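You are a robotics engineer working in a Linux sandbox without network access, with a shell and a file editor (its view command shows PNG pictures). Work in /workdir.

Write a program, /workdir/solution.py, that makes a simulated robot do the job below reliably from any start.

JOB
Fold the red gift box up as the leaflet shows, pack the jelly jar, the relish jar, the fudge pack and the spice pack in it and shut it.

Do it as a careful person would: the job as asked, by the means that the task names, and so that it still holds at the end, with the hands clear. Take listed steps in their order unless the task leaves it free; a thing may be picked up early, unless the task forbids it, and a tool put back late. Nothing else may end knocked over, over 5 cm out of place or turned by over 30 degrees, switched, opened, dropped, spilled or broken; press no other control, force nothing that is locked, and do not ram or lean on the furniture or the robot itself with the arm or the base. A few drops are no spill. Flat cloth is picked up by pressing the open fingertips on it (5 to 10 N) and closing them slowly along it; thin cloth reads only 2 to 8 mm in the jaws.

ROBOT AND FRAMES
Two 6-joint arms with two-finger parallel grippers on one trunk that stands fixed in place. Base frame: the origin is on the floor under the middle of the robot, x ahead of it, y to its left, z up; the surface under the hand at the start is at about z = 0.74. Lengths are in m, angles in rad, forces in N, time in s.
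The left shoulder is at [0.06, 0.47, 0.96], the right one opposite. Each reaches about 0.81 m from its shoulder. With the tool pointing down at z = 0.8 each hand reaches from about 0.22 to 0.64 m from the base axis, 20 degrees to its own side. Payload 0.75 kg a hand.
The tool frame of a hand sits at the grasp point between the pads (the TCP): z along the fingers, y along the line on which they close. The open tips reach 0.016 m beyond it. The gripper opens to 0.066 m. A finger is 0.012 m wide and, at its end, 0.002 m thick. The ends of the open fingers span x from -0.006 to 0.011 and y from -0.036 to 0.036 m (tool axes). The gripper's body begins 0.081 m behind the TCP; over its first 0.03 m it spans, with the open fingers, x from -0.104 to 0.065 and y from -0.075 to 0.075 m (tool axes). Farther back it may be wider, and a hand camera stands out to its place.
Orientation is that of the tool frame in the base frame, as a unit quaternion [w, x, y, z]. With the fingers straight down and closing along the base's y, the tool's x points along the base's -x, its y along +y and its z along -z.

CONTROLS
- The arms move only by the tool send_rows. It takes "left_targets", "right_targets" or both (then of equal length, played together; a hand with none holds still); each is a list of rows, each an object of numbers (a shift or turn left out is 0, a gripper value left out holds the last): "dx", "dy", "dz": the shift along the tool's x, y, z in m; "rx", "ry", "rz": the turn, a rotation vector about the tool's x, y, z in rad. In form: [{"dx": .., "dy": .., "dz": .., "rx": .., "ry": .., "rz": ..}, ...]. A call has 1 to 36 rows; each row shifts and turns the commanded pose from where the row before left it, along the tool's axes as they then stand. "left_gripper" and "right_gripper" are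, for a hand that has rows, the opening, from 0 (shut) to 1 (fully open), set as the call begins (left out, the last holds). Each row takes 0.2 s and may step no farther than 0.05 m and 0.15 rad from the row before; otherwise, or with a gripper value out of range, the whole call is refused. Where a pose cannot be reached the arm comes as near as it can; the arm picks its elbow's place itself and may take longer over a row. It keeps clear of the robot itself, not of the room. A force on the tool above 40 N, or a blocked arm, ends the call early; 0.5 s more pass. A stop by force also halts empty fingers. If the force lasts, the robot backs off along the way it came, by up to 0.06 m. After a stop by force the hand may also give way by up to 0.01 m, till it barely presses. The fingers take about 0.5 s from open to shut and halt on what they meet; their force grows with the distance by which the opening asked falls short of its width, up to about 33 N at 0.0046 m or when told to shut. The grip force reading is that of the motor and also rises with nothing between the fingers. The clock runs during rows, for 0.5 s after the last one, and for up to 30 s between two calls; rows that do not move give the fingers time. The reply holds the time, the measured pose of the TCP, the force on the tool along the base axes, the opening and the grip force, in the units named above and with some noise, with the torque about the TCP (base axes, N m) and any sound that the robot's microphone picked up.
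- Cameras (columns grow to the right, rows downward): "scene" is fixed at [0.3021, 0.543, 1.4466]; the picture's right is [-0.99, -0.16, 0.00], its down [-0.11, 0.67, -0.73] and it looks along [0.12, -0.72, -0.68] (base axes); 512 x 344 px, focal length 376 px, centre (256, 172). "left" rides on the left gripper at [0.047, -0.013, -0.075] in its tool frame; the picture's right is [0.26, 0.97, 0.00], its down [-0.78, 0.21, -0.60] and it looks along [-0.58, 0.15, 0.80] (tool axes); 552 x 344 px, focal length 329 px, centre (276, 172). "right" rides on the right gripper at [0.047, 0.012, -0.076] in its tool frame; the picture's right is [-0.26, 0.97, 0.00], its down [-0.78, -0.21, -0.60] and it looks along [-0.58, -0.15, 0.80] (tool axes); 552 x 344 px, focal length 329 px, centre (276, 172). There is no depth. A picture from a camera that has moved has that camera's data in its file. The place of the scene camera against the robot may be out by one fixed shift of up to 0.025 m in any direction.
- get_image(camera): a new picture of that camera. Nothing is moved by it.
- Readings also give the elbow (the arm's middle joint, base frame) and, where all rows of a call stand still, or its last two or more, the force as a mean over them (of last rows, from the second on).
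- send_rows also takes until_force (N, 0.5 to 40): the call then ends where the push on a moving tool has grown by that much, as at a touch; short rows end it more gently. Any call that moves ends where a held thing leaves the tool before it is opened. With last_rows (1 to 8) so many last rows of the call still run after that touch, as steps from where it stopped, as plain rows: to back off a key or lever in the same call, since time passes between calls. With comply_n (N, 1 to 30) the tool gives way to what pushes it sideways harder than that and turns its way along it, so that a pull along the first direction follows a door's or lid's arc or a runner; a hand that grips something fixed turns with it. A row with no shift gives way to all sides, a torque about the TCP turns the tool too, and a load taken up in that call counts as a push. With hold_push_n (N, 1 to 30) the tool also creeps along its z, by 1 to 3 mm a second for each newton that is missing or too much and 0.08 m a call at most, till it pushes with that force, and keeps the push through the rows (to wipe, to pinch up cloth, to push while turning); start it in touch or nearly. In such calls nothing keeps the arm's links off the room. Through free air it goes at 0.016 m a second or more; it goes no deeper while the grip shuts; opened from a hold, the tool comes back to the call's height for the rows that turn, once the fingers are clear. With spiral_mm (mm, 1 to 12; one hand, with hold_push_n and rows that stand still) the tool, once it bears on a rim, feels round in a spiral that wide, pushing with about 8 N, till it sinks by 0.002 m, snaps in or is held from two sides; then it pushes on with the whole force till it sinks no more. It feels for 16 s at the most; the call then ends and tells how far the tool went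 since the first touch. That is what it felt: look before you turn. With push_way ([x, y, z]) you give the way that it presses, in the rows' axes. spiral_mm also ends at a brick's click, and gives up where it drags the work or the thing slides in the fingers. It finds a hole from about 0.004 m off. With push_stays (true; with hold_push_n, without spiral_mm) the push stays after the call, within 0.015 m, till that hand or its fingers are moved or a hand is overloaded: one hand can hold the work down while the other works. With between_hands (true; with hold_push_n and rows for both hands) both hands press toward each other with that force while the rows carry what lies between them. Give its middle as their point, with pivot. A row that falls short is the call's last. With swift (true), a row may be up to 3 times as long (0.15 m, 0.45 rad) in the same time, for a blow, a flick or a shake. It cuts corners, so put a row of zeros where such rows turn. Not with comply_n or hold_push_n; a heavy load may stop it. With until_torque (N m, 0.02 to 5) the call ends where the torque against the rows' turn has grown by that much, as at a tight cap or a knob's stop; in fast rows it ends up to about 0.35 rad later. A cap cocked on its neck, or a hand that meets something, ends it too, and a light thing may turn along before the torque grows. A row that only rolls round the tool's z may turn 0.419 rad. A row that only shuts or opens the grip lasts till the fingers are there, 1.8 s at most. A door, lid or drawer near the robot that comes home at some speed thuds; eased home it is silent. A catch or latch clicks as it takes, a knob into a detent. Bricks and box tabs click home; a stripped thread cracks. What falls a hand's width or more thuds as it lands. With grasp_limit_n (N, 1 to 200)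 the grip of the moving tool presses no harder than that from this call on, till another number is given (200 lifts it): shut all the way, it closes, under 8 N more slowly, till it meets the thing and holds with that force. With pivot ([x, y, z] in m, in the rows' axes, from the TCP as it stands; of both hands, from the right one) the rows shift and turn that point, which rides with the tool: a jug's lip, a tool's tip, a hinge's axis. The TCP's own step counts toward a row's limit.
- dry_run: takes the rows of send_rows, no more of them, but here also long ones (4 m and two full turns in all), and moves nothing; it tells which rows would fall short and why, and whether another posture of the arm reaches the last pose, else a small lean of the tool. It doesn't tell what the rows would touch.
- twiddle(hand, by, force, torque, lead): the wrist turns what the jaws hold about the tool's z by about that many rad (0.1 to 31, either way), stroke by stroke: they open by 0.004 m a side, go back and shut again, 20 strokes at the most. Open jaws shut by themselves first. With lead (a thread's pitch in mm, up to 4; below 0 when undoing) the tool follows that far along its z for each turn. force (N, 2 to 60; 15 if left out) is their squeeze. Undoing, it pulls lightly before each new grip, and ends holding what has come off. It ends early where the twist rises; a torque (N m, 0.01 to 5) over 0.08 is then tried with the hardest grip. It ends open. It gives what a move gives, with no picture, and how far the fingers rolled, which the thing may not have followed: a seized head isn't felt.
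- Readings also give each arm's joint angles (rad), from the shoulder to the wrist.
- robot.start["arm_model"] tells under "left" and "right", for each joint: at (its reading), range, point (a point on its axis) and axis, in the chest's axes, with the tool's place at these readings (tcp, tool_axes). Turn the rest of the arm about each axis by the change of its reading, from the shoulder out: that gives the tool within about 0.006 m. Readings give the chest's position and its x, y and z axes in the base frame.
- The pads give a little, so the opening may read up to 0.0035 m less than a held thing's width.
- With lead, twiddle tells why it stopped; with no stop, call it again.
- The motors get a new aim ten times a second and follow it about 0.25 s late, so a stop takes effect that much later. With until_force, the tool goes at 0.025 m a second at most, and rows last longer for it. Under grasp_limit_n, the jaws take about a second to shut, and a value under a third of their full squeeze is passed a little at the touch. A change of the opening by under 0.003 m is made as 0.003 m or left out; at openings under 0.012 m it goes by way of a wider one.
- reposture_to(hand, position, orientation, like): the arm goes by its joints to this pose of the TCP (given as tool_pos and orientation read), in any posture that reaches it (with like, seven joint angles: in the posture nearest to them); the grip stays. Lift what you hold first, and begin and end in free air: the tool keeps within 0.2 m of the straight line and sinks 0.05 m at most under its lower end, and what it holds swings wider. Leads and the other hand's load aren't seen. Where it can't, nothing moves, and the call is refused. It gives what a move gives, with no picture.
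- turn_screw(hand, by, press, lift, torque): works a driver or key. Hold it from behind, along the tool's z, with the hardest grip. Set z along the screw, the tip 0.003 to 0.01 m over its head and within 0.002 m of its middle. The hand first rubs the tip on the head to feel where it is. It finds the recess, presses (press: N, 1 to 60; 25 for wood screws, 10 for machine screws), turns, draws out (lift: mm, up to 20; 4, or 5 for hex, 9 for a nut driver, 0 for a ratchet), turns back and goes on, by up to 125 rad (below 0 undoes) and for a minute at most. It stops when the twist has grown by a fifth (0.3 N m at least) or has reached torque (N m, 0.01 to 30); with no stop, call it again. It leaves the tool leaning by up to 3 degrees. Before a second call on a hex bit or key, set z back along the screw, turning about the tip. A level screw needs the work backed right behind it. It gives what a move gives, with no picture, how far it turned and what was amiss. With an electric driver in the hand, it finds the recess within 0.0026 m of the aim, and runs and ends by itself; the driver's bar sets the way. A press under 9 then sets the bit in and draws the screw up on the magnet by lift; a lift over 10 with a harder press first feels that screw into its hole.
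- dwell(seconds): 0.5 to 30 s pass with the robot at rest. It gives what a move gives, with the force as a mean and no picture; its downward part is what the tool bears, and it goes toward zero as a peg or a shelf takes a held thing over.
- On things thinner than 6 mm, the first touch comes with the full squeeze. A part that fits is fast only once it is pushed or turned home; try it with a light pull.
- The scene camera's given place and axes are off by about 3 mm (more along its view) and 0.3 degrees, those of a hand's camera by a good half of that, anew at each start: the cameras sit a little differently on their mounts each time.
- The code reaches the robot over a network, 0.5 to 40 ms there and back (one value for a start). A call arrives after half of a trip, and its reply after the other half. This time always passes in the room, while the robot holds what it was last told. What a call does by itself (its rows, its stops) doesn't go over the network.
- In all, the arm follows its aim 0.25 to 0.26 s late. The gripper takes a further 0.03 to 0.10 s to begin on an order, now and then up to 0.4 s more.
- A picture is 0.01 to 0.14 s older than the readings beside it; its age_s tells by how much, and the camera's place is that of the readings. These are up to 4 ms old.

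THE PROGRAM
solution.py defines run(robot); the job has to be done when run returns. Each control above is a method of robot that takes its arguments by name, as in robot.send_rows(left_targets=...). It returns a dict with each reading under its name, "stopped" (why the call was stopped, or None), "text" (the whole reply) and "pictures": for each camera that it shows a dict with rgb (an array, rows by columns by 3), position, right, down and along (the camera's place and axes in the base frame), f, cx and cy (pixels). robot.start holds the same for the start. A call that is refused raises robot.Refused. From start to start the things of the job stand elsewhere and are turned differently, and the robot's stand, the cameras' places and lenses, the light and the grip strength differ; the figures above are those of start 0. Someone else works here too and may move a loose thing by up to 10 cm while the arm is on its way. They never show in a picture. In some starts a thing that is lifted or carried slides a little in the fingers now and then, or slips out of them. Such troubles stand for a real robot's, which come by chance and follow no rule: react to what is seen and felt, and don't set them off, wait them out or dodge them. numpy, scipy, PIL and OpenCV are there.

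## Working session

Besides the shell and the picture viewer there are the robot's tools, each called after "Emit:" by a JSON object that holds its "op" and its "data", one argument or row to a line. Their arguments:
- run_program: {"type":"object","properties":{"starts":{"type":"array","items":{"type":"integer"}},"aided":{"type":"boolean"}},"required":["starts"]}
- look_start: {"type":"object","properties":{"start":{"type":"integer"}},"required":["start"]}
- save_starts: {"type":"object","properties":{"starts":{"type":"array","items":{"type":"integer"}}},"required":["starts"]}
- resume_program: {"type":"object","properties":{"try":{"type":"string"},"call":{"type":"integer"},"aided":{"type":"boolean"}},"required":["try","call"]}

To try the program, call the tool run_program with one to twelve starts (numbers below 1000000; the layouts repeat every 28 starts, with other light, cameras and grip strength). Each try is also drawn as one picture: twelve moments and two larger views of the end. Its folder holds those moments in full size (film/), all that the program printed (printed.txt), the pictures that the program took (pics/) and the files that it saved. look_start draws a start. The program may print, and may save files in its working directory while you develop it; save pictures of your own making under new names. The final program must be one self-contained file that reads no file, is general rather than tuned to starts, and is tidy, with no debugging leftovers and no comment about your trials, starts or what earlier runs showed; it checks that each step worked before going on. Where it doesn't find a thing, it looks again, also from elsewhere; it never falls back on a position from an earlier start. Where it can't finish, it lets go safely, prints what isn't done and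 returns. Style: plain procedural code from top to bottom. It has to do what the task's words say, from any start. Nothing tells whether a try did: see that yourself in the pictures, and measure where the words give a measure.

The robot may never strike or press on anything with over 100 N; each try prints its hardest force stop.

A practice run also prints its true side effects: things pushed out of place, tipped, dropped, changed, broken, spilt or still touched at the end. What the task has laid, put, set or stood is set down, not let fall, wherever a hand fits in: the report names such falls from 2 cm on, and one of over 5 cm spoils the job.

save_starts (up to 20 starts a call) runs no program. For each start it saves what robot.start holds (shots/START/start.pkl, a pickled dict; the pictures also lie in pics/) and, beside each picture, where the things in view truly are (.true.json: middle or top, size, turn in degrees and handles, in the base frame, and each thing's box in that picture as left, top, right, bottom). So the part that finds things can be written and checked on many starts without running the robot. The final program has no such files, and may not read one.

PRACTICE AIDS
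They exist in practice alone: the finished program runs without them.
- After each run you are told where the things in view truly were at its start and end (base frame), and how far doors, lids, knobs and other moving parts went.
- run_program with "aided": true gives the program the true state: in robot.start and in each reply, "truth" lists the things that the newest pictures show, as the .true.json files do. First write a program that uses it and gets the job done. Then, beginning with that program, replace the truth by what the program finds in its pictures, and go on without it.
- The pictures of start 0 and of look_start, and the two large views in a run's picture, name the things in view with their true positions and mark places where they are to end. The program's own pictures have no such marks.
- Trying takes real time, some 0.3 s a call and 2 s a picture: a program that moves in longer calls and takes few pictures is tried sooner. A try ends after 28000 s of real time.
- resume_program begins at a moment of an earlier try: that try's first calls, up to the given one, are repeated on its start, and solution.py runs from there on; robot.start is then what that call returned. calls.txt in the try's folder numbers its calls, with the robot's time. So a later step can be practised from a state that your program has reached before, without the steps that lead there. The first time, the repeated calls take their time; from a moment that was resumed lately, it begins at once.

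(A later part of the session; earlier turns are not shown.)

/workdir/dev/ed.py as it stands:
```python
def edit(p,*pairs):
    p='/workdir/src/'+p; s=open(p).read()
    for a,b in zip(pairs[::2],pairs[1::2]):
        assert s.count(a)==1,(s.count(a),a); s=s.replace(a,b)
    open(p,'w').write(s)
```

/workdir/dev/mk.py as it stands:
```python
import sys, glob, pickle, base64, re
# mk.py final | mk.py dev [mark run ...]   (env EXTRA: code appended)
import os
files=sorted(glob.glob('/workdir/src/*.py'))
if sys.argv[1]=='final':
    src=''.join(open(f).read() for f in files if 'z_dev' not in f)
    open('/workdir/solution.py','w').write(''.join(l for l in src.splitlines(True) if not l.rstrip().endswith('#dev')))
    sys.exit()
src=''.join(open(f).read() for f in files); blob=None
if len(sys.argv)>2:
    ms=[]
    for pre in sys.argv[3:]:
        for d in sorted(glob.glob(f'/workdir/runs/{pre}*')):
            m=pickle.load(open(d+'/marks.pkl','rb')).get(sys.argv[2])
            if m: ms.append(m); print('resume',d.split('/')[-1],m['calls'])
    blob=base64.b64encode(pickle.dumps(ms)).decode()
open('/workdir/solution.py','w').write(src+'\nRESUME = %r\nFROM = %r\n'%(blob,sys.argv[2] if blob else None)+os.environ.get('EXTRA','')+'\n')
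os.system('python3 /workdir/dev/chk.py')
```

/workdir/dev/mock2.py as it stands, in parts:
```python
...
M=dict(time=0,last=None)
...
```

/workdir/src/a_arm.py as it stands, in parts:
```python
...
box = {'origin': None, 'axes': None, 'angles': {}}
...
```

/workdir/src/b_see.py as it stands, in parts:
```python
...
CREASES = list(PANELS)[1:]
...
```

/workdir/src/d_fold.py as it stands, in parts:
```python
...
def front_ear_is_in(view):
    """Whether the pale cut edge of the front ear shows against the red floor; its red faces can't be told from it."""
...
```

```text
start 94: the program ran to its end; ended at 388 s after 230 calls; force stops 0; side effects: gift box front is still touched; picture: runs/077_start94/film.png
truly, at the start (base frame, m): red gift box middle [0.3, 0.078, 0.741], turned -114.0 degrees; jelly jar middle [0.438, 0.34, 0.76], turned 57.0 degrees; relish jar middle [0.636, -0.104, 0.76], turned -114.0 degrees; fudge pack middle [0.498, 0.232, 0.75], turned -2.0 degrees; spice pack middle [0.384, -0.214, 0.75], turned -153.0 degrees; red gift box left inner wall middle [0.383, 0.263, 0.741], turned to 0.0 degrees (shut 90.0, open 0.0); red gift box left outer wall middle [0.353, 0.198, 0.741], turned to 0.0 degrees (shut 90.0, open 0.0); red gift box right back ear middle [0.336, -0.073, 0.741], turned to 0.0 degrees (shut 90.0, open 0.0); red gift box left back ear middle [0.437, 0.152, 0.741], turned to 0.0 degrees (shut 90.0, open 0.0); red gift box right lid wing middle [0.43, -0.102, 0.741], turned to 0.0 degrees (shut 90.0, open 0.0); red gift box left front ear middle [0.264, 0.23, 0.741], turned to -0.0 degrees (shut 90.0, open 0.0); red gift box back wall middle [0.388, 0.039, 0.741], turned to -0.0 degrees (shut 90.0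, open 0.0); red gift box left lid wing middle [0.521, 0.101, 0.741], turned to 0.0 degrees (shut 90.0, open 0.0); red gift box lid middle [0.474, 0.0, 0.741], turned to -0.0 degrees (shut 90.0, open 0.0); red gift box tuck flap middle [0.558, -0.037, 0.741], turned to -0.0 degrees (shut 90.0, open 0.0); red gift box front wall middle [0.212, 0.118, 0.741], turned to 0.0 degrees (shut 90.0, open 0.0)
truly, at the end (base frame, m): red gift box middle [0.419, 0.005, 0.742], turned -92.0 degrees; jelly jar middle [0.417, 0.433, 0.76], turned 69.0 degrees; red gift box inside top [0.423, 0.005, 0.743], turned -92.0 degrees; relish jar middle [0.592, -0.236, 0.76], turned -144.0 degrees; spice pack middle [0.669, -0.24, 0.75], turned -165.0 degrees; red gift box front wall middle [0.354, 0.007, 0.774], turned to 88.9 degrees (shut 90.0, open 0.0); red gift box right front ear middle [0.354, -0.117, 0.773], turned to 7.0 degrees (shut 90.0, open 0.0); red gift box right outer wall middle [0.415, -0.126, 0.742], turned to 0.3 degrees (shut 90.0, open 0.0); red gift box left lid wing middle [0.529, 0.113, 0.863], turned to 0.1 degrees (shut 90.0, open 0.0); red gift box right wall top middle [0.414, -0.162, 0.742], turned to -0.1 degrees (shut 90.0, open 0.0); red gift box left front ear middle [0.386, 0.1, 0.773], turned to 91.2 degrees (shut 90.0, open 0.0); red gift box left back ear middle [0.469, 0.099, 0.781], turned to 89.1 degrees (shut 90.0, open 0.0); red gift box left wall top middle [0.424, 0.172, 0.742], turned to -0.1 degrees (shut 90.0, open 0.0); red gift box left inner wall middle [0.425, 0.207, 0.742], turned to 0.1 degrees (shut 90.0, open 0.0); red gift box left outer wall middle [0.423, 0.136, 0.742], turned to 0.1 degrees (shut 90.0, open 0.0); red gift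 box back wall middle [0.494, 0.003, 0.772], turned to 70.6 degrees (shut 90.0, open 0.0)
truly, parts that move: red gift box left inner wall turns from 90 (shut) to 0 (open) degrees: 0 at the start, 0 to 2.4 on the way, 0.1 at the end; red gift box left outer wall turns from 90 (shut) to 0 (open) degrees: 0 at the start, -5 to 1.1 on the way, 0.1 at the end; red gift box right back ear turns from 90 (shut) to 0 (open) degrees: 0 at the start, -7.7 to 0.1 on the way, -1.1 at the end; red gift box left back ear turns from 90 (shut) to 0 (open) degrees: 0 at the start, -26.6 to 149.5 on the way, 89.1 at the end; red gift box right lid wing turns from 90 (shut) to 0 (open) degrees: 0 at the start, 0 to 0.2 on the way, 0.1 at the end; red gift box left front ear turns from 90 (shut) to 0 (open) degrees: -0 at the start, -25.6 to 152.6 on the way, 91.2 at the end; red gift box back wall turns from 90 (shut) to 0 (open) degrees: -0 at the start, -0 to 139.7 on the way, 70.6 at the end; red gift box left lid wing turns from 90 (shut) to 0 (open) degrees: 0 at the start, 0 to 0.2 on the way, 0.1 at the end
(*a, **k)
                                                                                              ~^^^^^^^^^
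  File "solution.py", line 1178, in fold_ears
    ends = ['back'] * (box['angles'][hand + ' back ear'] < 55) + ['front'] * (not front_ear_is_in(views[1]))
           ~~~~~~~~~^~~~~~~~~~~~~~~~~~~~~~~~~~~~~~~~~~~~~~~~~~
TypeError: can't multiply sequence by non-int of type 'numpy.bool'

start 95: the program ran to its end; ended at 319 s after 175 calls; force stops 0; side effects: gift box front is still touched; picture: runs/077_start95/film.png
truly, at the start (base frame, m): red gift box middle [0.33, -0.08, 0.741], turned -112.0 degrees; red gift box inside top [0.334, -0.081, 0.743], turned -112.0 degrees; relish jar middle [0.507, -0.312, 0.76], turned 165.0 degrees; spice pack middle [0.682, -0.348, 0.75], turned 160.0 degrees; red gift box right back ear middle [0.371, -0.23, 0.741], turned to 0.0 degrees (shut 90.0, open 0.0); red gift box right outer wall middle [0.28, -0.201, 0.741], turned to 0.0 degrees (shut 90.0, open 0.0); red gift box right wall top middle [0.267, -0.234, 0.741], turned to 0.0 degrees (shut 90.0, open 0.0); red gift box right inner wall middle [0.253, -0.267, 0.741], turned to 0.0 degrees (shut 90.0, open 0.0); red gift box right lid wing middle [0.466, -0.256, 0.741], turned to 0.0 degrees (shut 90.0, open 0.0); red gift box back wall middle [0.419, -0.116, 0.741], turned to -0.0 degrees (shut 90.0, open 0.0); red gift box lid middle [0.507, -0.152, 0.741], turned to -0.0 degrees (shut 90.0, open 0.0); red gift box front wall middle [0.241, -0.043, 0.741], turned to 0.0 degrees (shut 90.0, open 0.0); red gift box tuck flap middle [0.592, -0.187, 0.741], turned to -0.0 degrees (shut 90.0, open 0.0); red gift box left back ear middle [0.465, -0.001, 0.741], turned to 0.0 degrees (shut 90.0, open 0.0); red gift box left lid wing middle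 [0.55, -0.05, 0.741], turned to 0.0 degrees (shut 90.0, open 0.0); red gift box left outer wall middle [0.379, 0.041, 0.741], turned to 0.0 degrees (shut 90.0, open 0.0)
truly, at the end (base frame, m): red gift box middle [0.428, 0.005, 0.742], turned -91.0 degrees; jelly jar middle [0.676, 0.212, 0.76], turned -134.0 degrees; red gift box inside top [0.432, 0.005, 0.743], turned -91.0 degrees; relish jar middle [0.5, -0.341, 0.76], turned 162.0 degrees; fudge pack middle [0.599, 0.232, 0.75], turned 5.0 degrees; spice pack middle [0.682, -0.348, 0.75], turned 160.0 degrees; red gift box front wall middle [0.363, 0.006, 0.774], turned to 87.8 degrees (shut 90.0, open 0.0); red gift box right front ear middle [0.364, -0.117, 0.773], turned to 7.1 degrees (shut 90.0, open 0.0); red gift box right outer wall middle [0.426, -0.126, 0.742], turned to 0.4 degrees (shut 90.0, open 0.0); red gift box left lid wing middle [0.533, 0.114, 0.864], turned to 0.1 degrees (shut 90.0, open 0.0); red gift box right wall top middle [0.425, -0.162, 0.742], turned to 0.0 degrees (shut 90.0, open 0.0); red gift box left front ear middle [0.394, 0.099, 0.774], turned to 93.4 degrees (shut 90.0, open 0.0); red gift box left back ear middle [0.476, 0.1, 0.78], turned to 87.2 degrees (shut 90.0, open 0.0); red gift box left wall top middle [0.432, 0.172, 0.742], turned to -0.1 degrees (shut 90.0, open 0.0); red gift box left inner wall middle [0.432, 0.207, 0.742], turned to 0.1 degrees (shut 90.0, open 0.0); red gift box left outer wall middle [0.431, 0.136, 0.742], turned to 0.0 degrees (shut 90.0, open 0.0)
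truly, parts that move: red gift box right back ear turns from 90 (shut) to 0 (open) degrees: 0 at the start, -7.7 to 0.1 on the way, -1.1 at the end; red gift box right outer wall turns from 90 (shut) to 0 (open) degrees: 0 at the start, -5.2 to 1.2 on the way, 0.4 at the end; red gift box right wall top turns from 90 (shut) to 0 (open) degrees: 0 at the start, -0.3 to 1.4 on the way, 0 at the end; red gift box right inner wall turns from 90 (shut) to 0 (open) degrees: 0 at the start, 0 to 2.4 on the way, 0.1 at the end; red gift box right lid wing turns from 90 (shut) to 0 (open) degrees: 0 at the start, 0 to 0.2 on the way, 0.2 at the end; red gift box back wall turns from 90 (shut) to 0 (open) degrees: -0 at the start, -0 to 139.7 on the way, 72.4 at the end; red gift box lid turns from 90 (shut) to 0 (open) degrees: -0 at the start, -0 to -0 on the way, -0 at the end; red gift box front wall turns from 90 (shut) to 0 (open) degrees: 0 at the start, 0 to 146.1 on the way, 87.8 at the end
(*a, **k)
                                                                                              ~^^^^^^^^^
  File "solution.py", line 1178, in fold_ears
    ends = ['back'] * (box['angles'][hand + ' back ear'] < 55) + ['front'] * (not front_ear_is_in(views[1]))
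           ~~~~~~~~~^~~~~~~~~~~~~~~~~~~~~~~~~~~~~~~~~~~~~~~~~~
TypeError: can't multiply sequence by non-int of type 'numpy.bool'
```

```bash
cd /workdir && python3 - <<'E'
exec(open('/workdir/dev/ed.py').read())
edit('d_fold.py',"""        ends = ['back'] * (box['angles'][hand + ' back ear'] < 55) + ['front'] * (not front_ear_is_in(views[1]))
""","""        ends = [end for end, done in (('back', box['angles'][hand + ' back ear'] > 55), ('front', front_ear_is_in(views[1]))) if not done]
""")
E
cat dev/mock2.py; cat dev/mock.py | head -80
```

```text
"""Offline dry run of the whole dev solution on a layout: reach, joint steps, clearances."""
import sys, json, pickle, numpy as np
exec(open('/workdir/solution.py').read())
frame=axes_from
exec(open('/workdir/dev/geo.py').read())
N=int(sys.argv[1]); WHAT=sys.argv[2] if len(sys.argv)>2 else 'all'
def parts(h):
    o=hand_parts(h,*arm[h]['goal'],gap(h))
    pts=forward(h,arm[h]['q'])[2]; o['fore']=cyl(pts[2],pts[4],0.035); o['upper']=cyl(pts[1],pts[2],0.045); return o
def panels(angles=None):
    pl=placements(box['origin'],box['axes'],box['angles'] if angles is None else angles)
    return {n:np.vstack([face(n,pl,0),face(n,pl,CARD)]) for n in PANELS}
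def item_hulls():
    o={}
    for n,it in items.items():
        if n==M.get('held'): continue
        s=SIZES[n]
        o[n]=cyl(it['place'],it['place']+[0,0,s[2]],s[0]/2) if 'jar' in n else boxpts((-s[0]/2,s[0]/2),(-s[1]/2,s[1]/2),(0,s[2]))@yawed(it['yaw']).T+it['place']
    return o
M=dict(time=0,last=None)
def drive(robot,paths,gaps=None,pushes=None,**o):
    n=max(len(p) for p in paths.values()); M['time']+=0.2*n+0.5; who=[f.name for f in traceback.extract_stack()[-5:-1]]
    for h in gaps or {}:
        arm[h]['reading']['finger_gap']=gaps[h]
        if gaps[h]==0 and who[-2]=='pick': M['held']=M['name']; M['hh']=h; arm[h]['reading']['finger_gap']=SIZES[M['name']][1]
        if gaps[h]==0 and who[-2]=='pinch': arm[h]['reading']['finger_gap']=0.002
        if who[-2]=='set_down':
            p,R=arm[h]['goal']; items[M['held']]=dict(items[M['held']],place=np.r_[(p+R@PAD)[:2],TABLE],yaw=np.degrees(np.arctan2(R[1,1],R[0,1]))+90); M['held']=None
    if who[-2]=='lock_side': sounds.append('click')
    worst={}
    def w(k,v): worst[k]=min(worst.get(k,(999,)),v)
    for i in range(n):
        for h,ps in paths.items():
            pose=ps[min(i,len(ps)-1)]; q,miss=inverse(h,pose,arm[h]['q'])
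            if miss>0.001: w((h,'UNREACHABLE',''),(-round(miss*1000),i))
            if np.abs(q-arm[h]['q']).max()>0.45: w((h,'JUMP',''),(-round(np.abs(q-arm[h]['q']).max()*100),i))
            if abs(q[5])<0.15: w((h,'q5',''),(round(abs(q[5])*100),i))
            low,high=np.array(arm[h]['model']['range']).T; mg=np.minimum(q-low,high-q); mg[2]=9
            if mg.min()<0.1: w((h,'lim%d'%mg.argmin(),''),(round(mg.min()*100),i))
            arm[h].update(q=q,goal=pose); arm[h]['reading'].update({'joint angles':q,'tool_pos':forward(h,q)[0],'wrist_force':[0,0,20]})
        P={h:parts(h) for h in HANDS}; found=[('hands',)+c for c in clear(P['left'],P['right'],0.012)]
        B=panels(M['angles'](i/max(n-1,1)) if M.get('angles') else None); I=item_hulls()
        for h in paths:
            body={k:v for k,v in P[h].items() if k[:2] not in('f+','f-')}
            found+=[(h,)+c for c in clear(P[h],{'plat':PLAT},0.008)]
            found+=[(h,k,'table',round((v[:,2].min()-TABLE)*1000)) for k,v in body.items() if v[:,2].min()<TABLE+0.006]
            found+=[(h,)+c for c in clear(P[h] if 'travel' in who or M.get('stage') else body,B,0.005)]
            found+=[(h,)+c for c in clear(P[h],I,0.003)]
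            if M.get('held') and h==M['hh']:
                p,R=arm[h]['goal']; c=p+R@PAD; s=SIZES[M['held']]; c=c-[0,0,0.022 if 'jar' in M['held'] else 0.013]
                H={'held':cyl(c,c+[0,0,s[2]],s[0]/2) if 'jar' in M['held'] else boxpts((-s[0]/2,s[0]/2),(-s[1]/2,s[1]/2),(0,s[2]))@yawed(np.degrees(np.arctan2(R[1,1],R[0,1]))+90).T+c}
                found+=[(h,)+c for c in clear(H,{**I,**{k:v for k,v in B.items() if k!='floor'}},0.004)]
        for f in found: w(f[:3],(f[3],i))
    M['angles']=None
    if worst: print('   ? %s %d rows'%('>'.join(x for x in who if x not in('<lambda>','g','move')),n),'; '.join('%s %s/%s %d@%d'%(k[0][0],abbr(k[1]),abbr(k[2]),*v) for k,v in worst.items()))
    return True
class Fake:
    Refused=KeyboardInterrupt
    def __init__(s): s.start=pickle.load(open('/workdir/shots/%d/start.pkl'%N,'rb'))
    def dwell(s,seconds): M['time']+=seconds; return {}
robot=Fake(); set_up(robot)
anchor=lambda h:None; moving=lambda f:M.update(angles=f); snap=lambda *a:None; take_view=lambda *a:None; measure=lambda *a:1
true_pose=lambda h:arm[h]['goal']
def say(l,*a):
    if 'took' in l or 'drew' in l or 'sought' in l: print('%.0fs'%M['time'],l,a)
def mark(l): print('%.0fs =='%M['time'],l)
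def look(robot,hands,*d):
    if 'front' in d and box['angles'].get('front')==12: box['angles']['front']=26
    for h in HANDS:
        if h+' inner' in d and box['angles'].get(h+' inner')==7: box['angles'][h+' inner']=25
    for n in CREASES: box['angles'].setdefault(n,0)
    return box['angles']
def find_box(robot,*d): views_from(robot,LOOKOUTS[:1]); return look(robot,[],*d)
def see_item(robot,hand,name,around,span=0): M['name']=name; return dict(items[name]) if span==0 else None
def seek_item(robot,name):
    views_from(robot,SEARCH[3:0:-1]); h=hand_for(name); items[name]['place']=items[name]['place']+0.055*unit([0.3,SIDE[h]*table[h][0],TABLE]-items[name]['place'])
t=json.load(open('/workdir/shots/%d/pics/000_scene.true.json'%N)); t=t['things'] if isinstance(t,dict) else t
for c in ('left','right'):
    u=json.load(open('/workdir/shots/%d/pics/000_%s.true.json'%(N,c))); t+=u['things'] if isinstance(u,dict) else u
note({'truth':t})
for n in SIZES:
    items[n]=thing(n,np.r_[TRUTH[n]['centre'][:2],TABLE],TRUTH[n]['yaw']) if n in TRUTH else thing(n,np.array([0.45,0.2,TABLE]),0)
o,B=truth_box(); box.update(origin=o,axes=B,angles=dict.fromkeys(CREASES,0))
for h in HANDS:
    used=max([0.235]+[SIDE[h]*i['place'][1] for i in items.values()]); table[h]=used,(used+0.035 if h=='right' and N in(6,8,10,12,13,19,24) else 0.45)
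table['leaflet']=np.array([[1.1,0,TABLE]])
print('start',N,np.round(o[:2],3),round(box_yaw()),*['%s %.2f %.2f'%(n[:3],*i['place'][:2]) for n,i in items.items()])
try:
    views_from(robot,SURVEY+SEARCH[:4] if WHAT=='all' else SEARCH[3:4]); mark('survey')
    M['stage']=1; clear_table(robot); M['stage']=0; print('parked',*['%s %.2f %.2f %.0f'%(n[:3],*i['place'][:2],i['yaw']) for n,i in items.items()])
    if WHAT=='all': fold_tray(robot)
    else:
        find_box(robot); square_up(robot,FLAT_PLACE,on_blank)
        box['origin']=np.array([0.43,0,TABLE]); box['angles'].update({'front':89,'back':90,**{h+n:90 for h in HANDS for n in(' outer',' top',' inner',' front ear',' back ear')}})
    M['stage']=1; pack_all(robot); M['stage']=0
    if WHAT=='all': shut_lid(robot)
except Stuck as e: print('STUCK',e)
mark('end')
"""Offline dry run of solution.py: checks reach, joint steps and clearances (hands, table, platform, box at box['angles'])."""
import sys, json, pickle, numpy as np
G={}; exec(open('/workdir/solution.py').read(),G); globals().update({k:v for k,v in G.items() if not k.startswith('__')})
frame=axes_from
exec(open('/workdir/dev/geo.py').read())
def parts(h,pose=None,g=None,q=None):
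    out=hand_parts(h,*(pose or arm[h]['goal']),gap(h) if g is None else g)
    pts=forward(h,arm[h]['q'] if q is None else q)[2]; out['fore']=cyl(pts[2],pts[4],0.035); out['upper']=cyl(pts[1],pts[2],0.045); return out
def panels(angles=None):
    pl=placements(box['origin'],box['axes'],box['angles'] if angles is None else angles)
    return {n:np.vstack([face(n,pl,0),face(n,pl,CARD)]) for n in PANELS}
def show(scenes,eyes=((-.25,-.45,.45),(0.0,0,.75),(.05,.6,.25))):
    rows=[np.hstack([draw(s,box['origin']+e,box['origin']+[0.03,0,.06],size=(480,340),f=620) for e in eyes]) for s in scenes]
    Image.fromarray(np.vstack(rows)).save('/workdir/v/a.png')
def scene(angles=None): return [(panels(angles),(220,60,50)),(parts('left'),(90,130,200)),(parts('right'),(90,180,110)),({'p':PLAT},(150,150,150))]
M=dict(time=0,last=None,scenes=[])
def warn(*a):
    key=str([x for x in a if isinstance(x,str)])
    if key!=M['last']: print('   ?',*a)
    M['last']=key; M['n']=M.get('n',0)+1
    if M['n']>60: sys.exit()
def fake_drive(robot,paths,gaps=None,pushes=None,**o):
    n=max(len(p) for p in paths.values()); M['time']+=0.2*n+0.5
    for h in gaps or {}: arm[h]['reading']['finger_gap']=gaps[h]
    worst={}
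    for i in range(n):
        for h,ps in paths.items():
            pose=ps[min(i,len(ps)-1)]; q,miss=inverse(h,pose,arm[h]['q'])
            if miss>0.001: warn('unreachable',h,pose[0],round(miss,4),q)
            if np.abs(q-arm[h]['q']).max()>0.4: warn('jump',h,q,arm[h]['q'])
            if abs(q[5])<0.25: worst[(h,'q5','')]=min(worst.get((h,'q5',''),(99,)),(round(abs(q[5])*100),i))
            low,high=np.array(arm[h]['model']['range']).T; mg=np.minimum(q-low,high-q); mg[2]=9
            if mg.min()<0.15: worst[(h,'lim%d'%mg.argmin(),'')]=min(worst.get((h,'lim%d'%mg.argmin(),''),(99,)),(round(mg.min()*100),i))
            arm[h].update(q=q,goal=pose); arm[h]['reading'].update({'joint angles':q,'tool_pos':forward(h,q)[0],'wrist_force':[0,0,20]})
        P={h:parts(h) for h in HANDS}; found=[('hands',)+c for c in clear(P['left'],P['right'],0.015)]
        for h in paths:
            found+=[(h,)+c for c in clear(P[h],{'plat':PLAT},0.012)]
            found+=[(h,k,'table',round((v[:,2].min()-TABLE)*1000)) for k,v in P[h].items() if k[:2] not in('f+','f-') and v[:,2].min()<TABLE+0.008]
            found+=[(h,)+c for c in clear({k:v for k,v in P[h].items() if k[:2] not in('f+','f-')},panels(M['angles'](i/max(n-1,1)) if M.get('angles') else None),0.008)]
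        if M.get('skip') is not None:
            for h in paths: found+=[(h,)+c for c in clear({k:v for k,v in P[h].items() if k[:2] in('f+','f-')},{k:v for k,v in panels(M['angles'](i/max(n-1,1)) if M.get('angles') else None).items() if k not in M['skip']},0.006)]
        for f in found: worst[f[:3]]=min(worst.get(f[:3],(99,)),(f[3],i))
    M['angles']=None
    if worst: print('   ? %d rows'%n,'; '.join('%s %s/%s %d@%d'%(*k,*v) for k,v in worst.items()))
    return True
class Fake:
    def __init__(s): s.start=pickle.load(open('/workdir/shots/0/start.pkl','rb'))
    def dwell(s,seconds): M['time']+=seconds; return {}
    def get_image(s,camera): return {}
robot=Fake(); set_up(robot); G['drive']=drive=fake_drive; G['cheat']=lambda:None; G['anchor']=lambda h:None; G['moving']=lambda f:M.update(angles=f); G['say']=lambda l,*a:print('%.0fs'%M['time'],l); G['mark']=G['say']; G['touching']=lambda *n:M.update(skip=n); sounds.append('click')
box.update(origin=np.array([0.28,0,TABLE]),axes=np.eye(3))
def near(P,Q,below=0.03):
    c=clear(P,Q,below); return min([(x[2],x[0],x[1]) for x in c]+[(round(below*1000),'','')])
def judge(h,pose,g,angles,skip=(),more=(),q=None):
    """(clearance mm, what, q5, joint margin, q) of a static pose; fingers may touch the panels in skip"""
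    q=posture(h,pose) if q is None else inverse(h,pose,q)[0]
    if q is None or inverse(h,pose,q)[1]>0.001: return None
    P=parts(h,pose,g,q); B=panels(angles); body={k:v for k,v in P.items() if k[:2] not in('f+','f-')}; F={k:v for k,v in P.items() if k not in body}
    c=[near(body,B),near(F,{k:v for k,v in B.items() if k not in skip}),near(P,{'plat':PLAT}),min((round((v[:,2].min()-TABLE)*1000),k,'table') for k,v in body.items())]+[near(P,m) for m in more]
    low,high=np.array(arm[h]['model']['range']).T
    return min(c),round(q[5],2),round(np.minimum(q-low,high-q)[JOINTS].min(),2),q
```

```bash
cd /workdir && python3 - <<'E'
s=open('dev/mock2.py').read()
s=s.replace("take_view=lambda *a:None;","take_view=lambda r,c:dict(camera=c,red=np.zeros((344,552),np.float32),clear=np.ones((344,552),np.float32),place=box['origin']+[0,0,.5],axes=np.diag([1.,-1,-1]),f=300,centre=np.array([276,172]));")
s=s.replace("    for n in CREASES: box['angles'].setdefault(n,0)\n","    if 'right outer' in d and M.get('dropped')==1: box['angles']['right outer']=15\n    if 'right outer' in d: M['dropped']=M.get('dropped',0)+1\n    for n in CREASES: box['angles'].setdefault(n,0)\n")
open('dev/mock2.py','w').write(s)
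E
python3 dev/mk.py dev; timeout 500 python3 dev/mock2.py 3 all 2>&1 | sed -n '/== front/,$p' | cut -c1-210 | head -70
```

```text
dups []
unused []
257s == front
331s == lears
397s == rears
425s == router
   ? hold_back>take_hold>pinch 7 rows l rail/lw 2@6
   ? hold_back>take_hold>pinch 3 rows l rail/lw 2@0
   ? hold_back>lean_back_wall 6 rows l rail/lw 2@0
460s == held
   ? fold_tray>lean_back_wall 6 rows l rail/lw 2@0
474s == rolled
   ? fold_tray>lock_side 3 rows r block/lid 0@0; r block/rw 0@0
   ? fold_tray>lock_side 5 rows r block/lid 0@0; r block/rw 0@0
   ? fold_tray>lock_side 13 rows r block/lid 0@2; r block/rw 0@0
   ? fold_tray>lock_side 3 rows r block/lid 0@0; r block/rw 0@0
   ? fold_tray>lock_side 5 rows r block/lid 0@0; r block/rw 0@0
482s == right
   ? fold_tray>let_go 2 rows l rail/lw 2@0
   ? fold_tray>let_go 6 rows l rail/lw 2@0
516s == louter
   ? fold_tray>roll_side 2 rows l block/lw 3@1
   ? fold_tray>roll_side 2 rows l block/lid 3@1; l block/lw 2@0
   ? fold_tray>roll_side 2 rows l block/lid 3@0; l block/lw 3@0
581s   took jelly jar ('left',)
600s == jelly jar
609s   took relish jar ('right',)
   ? pack>put_in>set_down 3 rows r f-/jj 3@0
628s == relish jar
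638s   took fudge pack ('left',)
   ? pack>put_in>set_down 5 rows l f+/floor 5@3; l f+/front 4@3; l f-/floor 5@3; l f-/front 4@3
   ? pack>put_in>set_down 3 rows l f+/floor 5@0; l f+/front 4@0; l f-/floor 5@0; l f-/front 4@0
657s == fudge pack
667s   took spice pack ('right',)
   ? pack>put_in>set_down 5 rows r f+/floor 5@3; r f+/front 4@3; r f-/floor 5@3; r f-/front 4@3
   ? pack>put_in>set_down 3 rows r f+/floor 5@0; r f+/front 4@0; r f-/floor 5@0; r f-/front 4@0
686s == spice pack
762s == wings
786s == creased
826s == end
```

```bash
cd /workdir && for d in runs/07[2346]_*; do [ -f $d/dev.txt ] && echo "$(basename $d) $(grep -E '== wings' $d/dev.txt | grep -oE '[rl]w=-?[0-9]+\??' | tr '\n' ' ') | $(grep -oE '\*[rl]w[+-][0-9]+' $d/dev.txt | tr '\n' ' ') | $(grep END $d/dev.txt | cut -c1-90)"; done
```

```text
072_start13 lw=93 rw=91  | *rw+0 *lw-2  | 524 926s END lid=91 tuck=89? lw=93 rw=91 | 420 -2 741 y1 t0?
072_start18 lw=92 rw=93  | *rw+7 *lw-2  | 505 912s END lid=91 tuck=125? lw=92 rw=93 | 424 1 741 y0 t0?
072_start23 lw=92 rw=91  | *rw-2 *lw+3  | 538 937s END lid=91 tuck=89? lw=92 rw=91 | 429 4 741 y2 t0
072_start25 lw=92 rw=92  | *rw+1 *lw+4  | 508 893s END lid=91 tuck=89? lw=92 rw=92 | 424 -3 741 y1 t0?
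072_start34 lw=90 rw=92  | *rw-2 *lw+2  | 519 919s END lid=91 tuck=89? lw=90 rw=92 | 417 2 741 y0 t0?
072_start36 lw=90 rw=92  | *rw+2 *lw+1  | 531 915s END lid=91 tuck=89? lw=90 rw=92 | 426 3 741 y-2 t0?
072_start38 lw=91 rw=90  | *rw+5 *lw-1  | 555 956s END lid=91 tuck=89? lw=91 rw=90 | 420 5 741 y2 t0?
072_start40 lw=89 rw=75  | *rw-2 *rw+21 *lw+4  | 579 1027s END lid=5? tuck=53 lw=88 rw=-5? | 306 -199 772 y58 t29
072_start52 lw=89 rw=93  | *rw+2 *lw+3  | 555 966s END lid=91 tuck=89? lw=89 rw=93 | 424 10 741 y1 t0
072_start7 lw=92 rw=92  | *rw-2 *lw+3  | 538 964s END lid=91 tuck=89? lw=91 rw=91 | 408 5 741 y1 t0
073_start40 lw=91 rw=93  | *rw-9 *lw+2  | 546 942s END lid=91 tuck=89? lw=91 rw=93 | 411 1 741 y1 t0?
073_start56 lw=89 rw=94  | *rw-3 *lw+2  | 493 870s END lid=90 tuck=91? lw=89 rw=94 | 423 3 741 y3 t0?
073_start57 lw=89 rw=90  | *rw+1 *lw+4  | 518 902s END lid=91 tuck=89? lw=89 rw=89 | 421 -3 741 y0 t0
073_start58 lw=92 rw=92  | *rw-2 *lw-2  | 551 950s END lid=91 tuck=89? lw=92 rw=92 | 427 0 741 y1 t0
073_start59 lw=94 rw=92  | *rw+17 *lw-3  | 555 939s END lid=91 tuck=89? lw=94 rw=92 | 428 3 741 y0 t0?
073_start60 lw=92 rw=93  | *rw-2 *lw+2  | 506 896s END lid=91 tuck=89? lw=92 rw=92 | 429 -2 741 y2 t0?
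073_start61  |  | 176 255s END back=55? lbe=23 lw=-5? | 375 7 741 y-20 t0
073_start62  |  | 254 512s END back=42? lfe=94 lbe=79 | 421 7 741 y-1 t0
073_start63 lw=90 rw=96  | *rw-6 *lw+5  | 588 1004s END lid=91 tuck=89? lw=90 rw=95 | 418 4 741 y5 t0?
073_start64  |  | 145 222s END lbe=21 lw=-8? | 435 1 741 y-2 t0
074_start61 lw=94 rw=91  | *rw+0 *lw+4  | 541 946s END lid=90 tuck=89? lw=94 rw=91 | 426 -5 741 y0 t0
074_start62 lw=91 rw=93  | *rw-3 *lw-0  | 523 912s END lid=91 tuck=89? lw=91 rw=93 | 416 4 741 y0 t0
074_start64 lw=91 rw=93  | *rw+5 *lw-1  | 529 922s END lid=91 tuck=89? lw=91 rw=93 | 422 -3 741 y-2 t0?
074_start65 lw=92 rw=91  | *rw+12 *lw-1  | 508 890s END lid=91 tuck=89? lw=91 rw=91 | 416 1 741 y1 t0?
074_start66 lw=93 rw=94  | *rw+4 *lw-1  | 544 948s END lid=91 tuck=112? lw=93 rw=94 | 417 -4 741 y0 t0
074_start67 lw=92 rw=94  | *rw-4 *lw+2  | 500 870s END lid=89 tuck=91? lw=92 rw=94 | 427 -3 741 y1 t0?
074_start68 lw=91 rw=93  | *rw+3 *lw+6  | 546 936s END lid=91 tuck=89? lw=91 rw=93 | 417 4 741 y0 t0?
074_start69 lw=91 rw=93  | *rw+4 *lw+1  | 514 894s END lid=91 tuck=89? lw=91 rw=93 | 415 3 741 y-1 t0?
074_start70 lw=90 rw=93  | *rw-4 *lw-18  | 483 856s END lid=91 tuck=128? lw=90 rw=93 | 429 -1 741 y0 t0
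074_start71 lw=92 rw=93  | *rw-9 *lw+2  | 500 888s END lid=91 tuck=89? lw=92 rw=93 | 421 2 741 y1 t0
076_start104 lw=92 rw=93  | *rw-2 *lw+5  | 499 876s END lid=91 tuck=89? lw=92 rw=93 | 425 2 741 y3 t0?
```

```bash
cd /workdir && tail -16 runs/074_start66/dev.txt | cut -c1-170; cat runs/074_start66/printed.txt | tail -5
```

```text
502 878s == wings lw=93 rw=94 | 416 -4 741 y0 t0
507 896s   bent [ 33.4  60.8 191. ] g1.9 [-6. -4.  6.] lid=-3 tuck=95 lw=93 rw=94 | 417 -4 741 y0 t0
   see 513 look share 0.81 err [0.  2.6 0.6] *tuck-1 lt-9 li+10 rt-8 ri+9
513 905s == creased tuck=55 lw=93 rw=94? | 417 -4 741 y0 t0
517 914s   at 15 68 [-11.7  -0.3 194.9] g56.6 [15. 15.  2.] lid=13 tuck=73 lw=93 rw=94 | 417 -4 741 y0 t0
519 916s   at 32 84 [-40.7  -0.3 157.9] g57.0 [2. 1. 6.] lid=29 tuck=86 lw=93 rw=94 | 417 -4 741 y0 t0
521 918s   at 43 104 [-48.8  -2.2 124.8] g57.4 [-1. -2.  7.] lid=40 tuck=103 lw=93 rw=94 | 417 -4 741 y0 t0
523 920s   at 50 124 [-42.2  -3.8 109. ] g50.5 [-10. -12.   5.] lid=49 tuck=117 lw=93 rw=94 | 417 -4 741 y0 t0
525 922s   at 58 128 [-43.8  -4.4  95.6] g46.7 [ 8. 13.  1.] lid=56 tuck=123 lw=93 rw=94 | 417 -4 741 y0 t0
527 923s   at 66 122 [-45.2  -4.3  90.8] g47.5 [10. 17.  0.] lid=59 tuck=122 lw=93 rw=94 | 417 -4 741 y0 t0
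529 924s   at 73 111 [-54.2  -3.4  84. ] g51.3 [-6. -7.  3.] lid=67 tuck=112? lw=93 rw=94 | 417 -4 741 y0 t0
531 926s   at 79 98 [-60.4  -1.7  78.8] g55.5 [1. 3. 6.] lid=73 tuck=112? lw=93 rw=94 | 417 -4 741 y0 t0
534 928s   pressed [-10.6   1.2  67.5] g55.5 [-5. -6.  5.] lid=91 tuck=112? lw=93 rw=94 | 417 -4 741 y0 t0
   BAD 544 find_box share 0.87 err [1.5 0.1 0.3] *lid+12 *tuck-22 lt-9 li+10 rt-8 ri+9
544 948s == step4 lid=91 tuck=112? lw=93 rw=94 | 417 -4 741 y0 t0
544 948s END lid=91 tuck=112? lw=93 rw=94 | 417 -4 741 y0 t0
The box is folded, packed and shut.
```

```bash
cd /workdir && python3 dev/mk.py final && python3 dev/chk.py && grep -nE 'DEV|snap\(|say\(|mark\(|TRUTH|#dev|moving\(' solution.py; diff old/final_075.py solution.py; cp solution.py old/final_078.py; cp -r src old/src17
```

```text
dups []
unused []
1105c1105
<     if find_box(robot, end)[end] < 60:
---
>     if find_box(robot, end)[end] < 50:
1119a1120
>     box['angles']['front'] = 89
1135c1136
<     for a in np.linspace(-25, 143, 17):
---
>     for a in np.linspace(-25 if end == 'back' else -42, 143, 17):
1144a1146,1154
> def front_ear_is_in(view):
>     """Whether the pale cut edge of the front ear shows against the red floor; its red faces can't be told from it."""
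>     name = view['camera'] + ' front ear'
>     R, shift = box_panels(**{name: 95})[name][:2]
>     top = EDGES[name][(np.abs(EDGES[name][:, :2]) > [0.112, 0.1]).all(1), None, :3]
>     strip = (top + np.linspace([0, 0, -0.012], [0, 0, 0.015], 55)) @ R.T + shift
>     return shown(view, view['red'] < 0.2, strip).max(1).mean() > 0.35
> 
> 
1154,1155c1164,1166
<         angles = look(robot, [hand], hand + ' back ear', hand + ' front ear')
<         ends = [end for end in ('back', 'front') if angles[f'{hand} {end} ear'] < 55]
---
>         views = [take_view(robot, camera) for camera in ('scene', hand)]
>         measure(views, [hand + ' back ear'])
>         ends = [end for end, done in (('back', box['angles'][hand + ' back ear'] > 55), ('front', front_ear_is_in(views[1]))) if not done]
1209a1221,1224
> def side_is_up(robot, hand):
>     return look(robot, [hand], hand + ' outer', hand + ' inner')[hand + ' outer'] > 23
> 
> 
1211,1212c1226,1228
<     for _ in range(3):
<         lift_side(robot, hand)
---
>     for _ in range(4):
>         if box['angles'][hand + ' outer'] < 8:
>             lift_side(robot, hand)
1214c1230
<         if look(robot, [hand], hand + ' outer', hand + ' inner')[hand + ' outer'] > 15:
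---
>         if side_is_up(robot, hand):
1290c1306,1307
<     look(robot, ['right'])
---
>     if not side_is_up(robot, 'right'):
>         raise_side(robot, 'right')
```

Emit:
{"op": "run_program", "data": {
  "starts": [110,111,112,113,114,115,116,117,118,119,120,121],
  "aided": false
}}

```text
start 110: the program ran to its end; ended at 1035 s after 592 calls; force stops 0; side effects: none; picture: runs/078_start110/film.png
truly, at the start (base frame, m): red gift box middle [0.29, 0.01, 0.741], turned -94.0 degrees; jelly jar middle [0.463, 0.303, 0.76], turned 85.0 degrees; red gift box inside top [0.294, 0.01, 0.743], turned -94.0 degrees; relish jar middle [0.591, -0.229, 0.76], turned 155.0 degrees; fudge pack middle [0.525, 0.207, 0.75], turned 11.0 degrees; spice pack middle [0.386, -0.268, 0.75], turned -147.0 degrees; red gift box right outer wall middle [0.28, -0.12, 0.741], turned to 0.0 degrees (shut 90.0, open 0.0); red gift box right back ear middle [0.376, -0.12, 0.741], turned to 0.0 degrees (shut 90.0, open 0.0); red gift box right wall top middle [0.277, -0.156, 0.741], turned to 0.0 degrees (shut 90.0, open 0.0); red gift box right inner wall middle [0.275, -0.191, 0.741], turned to 0.0 degrees (shut 90.0, open 0.0); red gift box back wall middle [0.386, 0.003, 0.741], turned to -0.0 degrees (shut 90.0, open 0.0); red gift box right front ear middle [0.186, -0.106, 0.741], turned to -0.0 degrees (shut 90.0, open 0.0); red gift box right lid wing middle [0.474, -0.115, 0.741], turned to 0.0 degrees (shut 90.0, open 0.0); red gift box front wall middle [0.194, 0.018, 0.741], turned to 0.0 degrees (shut 90.0, open 0.0); red gift box lid middle [0.481, -0.004, 0.741], turned to -0.0 degrees (shut 90.0, open 0.0); red gift box left outer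 wall middle [0.3, 0.141, 0.741], turned to 0.0 degrees (shut 90.0, open 0.0)
truly, at the end (base frame, m): red gift box right wall top middle [0.418, -0.102, 0.807], turned to 87.5 degrees (shut 90.0, open 0.0); red gift box left wall top middle [0.415, 0.089, 0.807], turned to 88.8 degrees (shut 90.0, open 0.0); red gift box right outer wall middle [0.418, -0.105, 0.774], turned to 89.6 degrees (shut 90.0, open 0.0); red gift box left outer wall middle [0.415, 0.092, 0.774], turned to 89.6 degrees (shut 90.0, open 0.0); red gift box right inner wall middle [0.418, -0.098, 0.775], turned to 91.8 degrees (shut 90.0, open 0.0); red gift box right lid wing middle [0.418, -0.092, 0.78], turned to 93.1 degrees (shut 90.0, open 0.0); red gift box left inner wall middle [0.416, 0.085, 0.775], turned to 90.6 degrees (shut 90.0, open 0.0); red gift box left lid wing middle [0.416, 0.08, 0.78], turned to 90.4 degrees (shut 90.0, open 0.0); red gift box front wall middle [0.352, -0.007, 0.774], turned to 89.2 degrees (shut 90.0, open 0.0); red gift box lid middle [0.417, -0.006, 0.804], turned to 90.9 degrees (shut 90.0, open 0.0); red gift box back wall middle [0.48, -0.006, 0.774], turned to 91.2 degrees (shut 90.0, open 0.0)
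truly, parts that move: red gift box right outer wall turns from 90 (shut) to 0 (open) degrees: 0 at the start, -4.1 to 90.4 on the way, 89.6 at the end; red gift box right back ear turns from 90 (shut) to 0 (open) degrees: 0 at the start, -7.9 to 151.1 on the way, 89.6 at the end; red gift box right wall top turns from 90 (shut) to 0 (open) degrees: 0 at the start, -5.1 to 99.4 on the way, 87.5 at the end; red gift box right inner wall turns from 90 (shut) to 0 (open) degrees: 0 at the start, -4 to 109.6 on the way, 91.8 at the end; red gift box back wall turns from 90 (shut) to 0 (open) degrees: -0 at the start, -0 to 139.8 on the way, 91.2 at the end; red gift box right front ear turns from 90 (shut) to 0 (open) degrees: -0 at the start, -30.2 to 152.9 on the way, 89.6 at the end; red gift box right lid wing turns from 90 (shut) to 0 (open) degrees: 0 at the start, 0 to 156.1 on the way, 93.1 at the end; red gift box front wall turns from 90 (shut) to 0 (open) degrees: 0 at the start, 0 to 92.1 on the way, 89.2 at the end
The box is folded, packed and shut.

start 111: the program ran to its end; ended at 1071 s after 573 calls; force stops 1, the hardest at 40 N; side effects: none; picture: runs/078_start111/film.png
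truly, at the start (base frame, m): red gift box middle [0.254, 0.014, 0.741], turned -93.0 degrees; jelly jar middle [0.473, 0.19, 0.76], turned -152.0 degrees; red gift box inside top [0.258, 0.014, 0.743], turned -93.0 degrees; relish jar middle [0.525, -0.292, 0.76], turned -89.0 degrees; fudge pack middle [0.35, 0.278, 0.75], turned 121.0 degrees; spice pack middle [0.448, -0.275, 0.75], turned -101.0 degrees; red gift box left back ear middle [0.354, 0.133, 0.741], turned to 0.0 degrees (shut 90.0, open 0.0); red gift box left lid wing middle [0.451, 0.117, 0.741], turned to 0.0 degrees (shut 90.0, open 0.0); red gift box left inner wall middle [0.263, 0.216, 0.741], turned to 0.0 degrees (shut 90.0, open 0.0); red gift box left wall top middle [0.261, 0.181, 0.741], turned to 0.0 degrees (shut 90.0, open 0.0); red gift box left outer wall middle [0.259, 0.145, 0.741], turned to 0.0 degrees (shut 90.0, open 0.0); red gift box back wall middle [0.35, 0.01, 0.741], turned to -0.0 degrees (shut 90.0, open 0.0); red gift box right back ear middle [0.343, -0.114, 0.741], turned to 0.0 degrees (shut 90.0, open 0.0); red gift box lid middle [0.445, 0.006, 0.741], turned to -0.0 degrees (shut 90.0, open 0.0); red gift box right wall top middle [0.246, -0.153, 0.741], turned to 0.0 degrees (shut 90.0, open 0.0); red gift box right inner wall middle [0.245, -0.188, 0.741], turned to 0.0 degrees (shut 90.0, open 0.0)
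truly, at the end (base frame, m): red gift box middle [0.496, 0.016, 0.741], turned -82.0 degrees; jelly jar middle [0.523, 0.056, 0.763], turned -129.0 degrees; red gift box inside top [0.5, 0.017, 0.743], turned -82.0 degrees; relish jar middle [0.525, -0.016, 0.763], turned -81.0 degrees; fudge pack middle [0.467, 0.048, 0.753], turned -172.0 degrees; spice pack middle [0.472, -0.025, 0.753], turned -172.0 degrees; red gift box left lid wing middle [0.481, 0.1, 0.822], turned to 94.4 degrees (shut 90.0, open 0.0); red gift box left wall top middle [0.483, 0.11, 0.807], turned to 88.7 degrees (shut 90.0, open 0.0); red gift box left outer wall middle [0.483, 0.114, 0.774], turned to 89.6 degrees (shut 90.0, open 0.0); red gift box left inner wall middle [0.484, 0.107, 0.775], turned to 90.7 degrees (shut 90.0, open 0.0); red gift box right lid wing middle [0.505, -0.07, 0.822], turned to 92.4 degrees (shut 90.0, open 0.0); red gift box tuck flap middle [0.428, 0.006, 0.873], turned to 40.4 degrees (shut 90.0, open 0.0); red gift box right wall top middle [0.51, -0.078, 0.807], turned to 89.1 degrees (shut 90.0, open 0.0); red gift box right outer wall middle [0.51, -0.081, 0.774], turned to 89.6 degrees (shut 90.0, open 0.0); red gift box right inner wall middle [0.509, -0.074, 0.775], turned to 90.2 degrees (shut 90.0, open 0.0); red gift box front wall middle [0.434, 0.007, 0.774], turned to 90.8 degrees (shut 90.0, open 0.0)
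truly, parts that move: red gift box left back ear turns from 90 (shut) to 0 (open) degrees: 0 at the start, -27.3 to 146.1 on the way, 89.6 at the end; red gift box left lid wing turns from 90 (shut) to 0 (open) degrees: 0 at the start, 0 to 158.4 on the way, 94.4 at the end; red gift box left inner wall turns from 90 (shut) to 0 (open) degrees: 0 at the start, -14.5 to 110.4 on the way, 90.7 at the end; red gift box left wall top turns from 90 (shut) to 0 (open) degrees: 0 at the start, -9.3 to 99.3 on the way, 88.7 at the end; red gift box left outer wall turns from 90 (shut) to 0 (open) degrees: 0 at the start, -4.5 to 90.4 on the way, 89.6 at the end; red gift box back wall turns from 90 (shut) to 0 (open) degrees: -0 at the start, -0.1 to 139.8 on the way, 91.1 at the end; red gift box right back ear turns from 90 (shut) to 0 (open) degrees: 0 at the start, -8.1 to 141.8 on the way, 89.6 at the end; red gift box lid turns from 90 (shut) to 0 (open) degrees: -0 at the start, -0 to 87.3 on the way, 55.1 at the end
Stopped: the lid does not stay shut. Not done: shut the lid.

start 112: the program ran to its end; ended at 1093 s after 564 calls; force stops 0; side effects: none; picture: runs/078_start112/film.png
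truly, at the start (base frame, m): red gift box middle [0.337, -0.051, 0.741], turned -105.0 degrees; jelly jar middle [0.534, 0.167, 0.76], turned 33.0 degrees; red gift box inside top [0.341, -0.052, 0.743], turned -105.0 degrees; relish jar middle [0.53, -0.334, 0.76], turned 94.0 degrees; fudge pack middle [0.661, 0.149, 0.75], turned -149.0 degrees; spice pack middle [0.619, -0.318, 0.75], turned 56.0 degrees; red gift box right back ear middle [0.397, -0.195, 0.741], turned to 0.0 degrees (shut 90.0, open 0.0); red gift box right wall top middle [0.294, -0.212, 0.741], turned to 0.0 degrees (shut 90.0, open 0.0); red gift box right lid wing middle [0.495, -0.208, 0.741], turned to 0.0 degrees (shut 90.0, open 0.0); red gift box right inner wall middle [0.285, -0.247, 0.741], turned to 0.0 degrees (shut 90.0, open 0.0); red gift box right outer wall middle [0.303, -0.178, 0.741], turned to 0.0 degrees (shut 90.0, open 0.0); red gift box back wall middle [0.43, -0.076, 0.741], turned to -0.0 degrees (shut 90.0, open 0.0); red gift box lid middle [0.522, -0.1, 0.741], turned to -0.0 degrees (shut 90.0, open 0.0); red gift box right front ear middle [0.213, -0.146, 0.741], turned to -0.0 degrees (shut 90.0, open 0.0); red gift box tuck flap middle [0.61, -0.123, 0.741], turned to -0.0 degrees (shut 90.0, open 0.0); red gift box front wall middle [0.244, -0.027, 0.741], turned to 0.0 degrees (shut 90.0, open 0.0)
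truly, at the end (base frame, m): red gift box middle [0.481, 0.002, 0.741], turned -88.0 degrees; jelly jar middle [0.512, 0.043, 0.763], turned 47.0 degrees; red gift box inside top [0.485, 0.002, 0.743], turned -88.0 degrees; relish jar middle [0.512, -0.032, 0.763], turned 101.0 degrees; fudge pack middle [0.451, 0.037, 0.753], turned 3.0 degrees; spice pack middle [0.451, -0.035, 0.753], turned 3.0 degrees; red gift box left lid wing middle [0.474, 0.089, 0.82], turned to 89.1 degrees (shut 90.0, open 0.0); red gift box left wall top middle [0.477, 0.097, 0.807], turned to 89.2 degrees (shut 90.0, open 0.0); red gift box right lid wing middle [0.48, -0.086, 0.82], turned to 88.3 degrees (shut 90.0, open 0.0); red gift box right wall top middle [0.484, -0.093, 0.807], turned to 89.6 degrees (shut 90.0, open 0.0); red gift box left outer wall middle [0.477, 0.1, 0.774], turned to 89.6 degrees (shut 90.0, open 0.0); red gift box right outer wall middle [0.484, -0.097, 0.774], turned to 89.6 degrees (shut 90.0, open 0.0); red gift box left inner wall middle [0.478, 0.093, 0.775], turned to 90.2 degrees (shut 90.0, open 0.0); red gift box tuck flap middle [0.41, -0.001, 0.871], turned to 37.2 degrees (shut 90.0, open 0.0); red gift box right inner wall middle [0.484, -0.09, 0.775], turned to 89.8 degrees (shut 90.0, open 0.0); red gift box front wall middle [0.417, 0.0, 0.774], turned to 90.7 degrees (shut 90.0, open 0.0)
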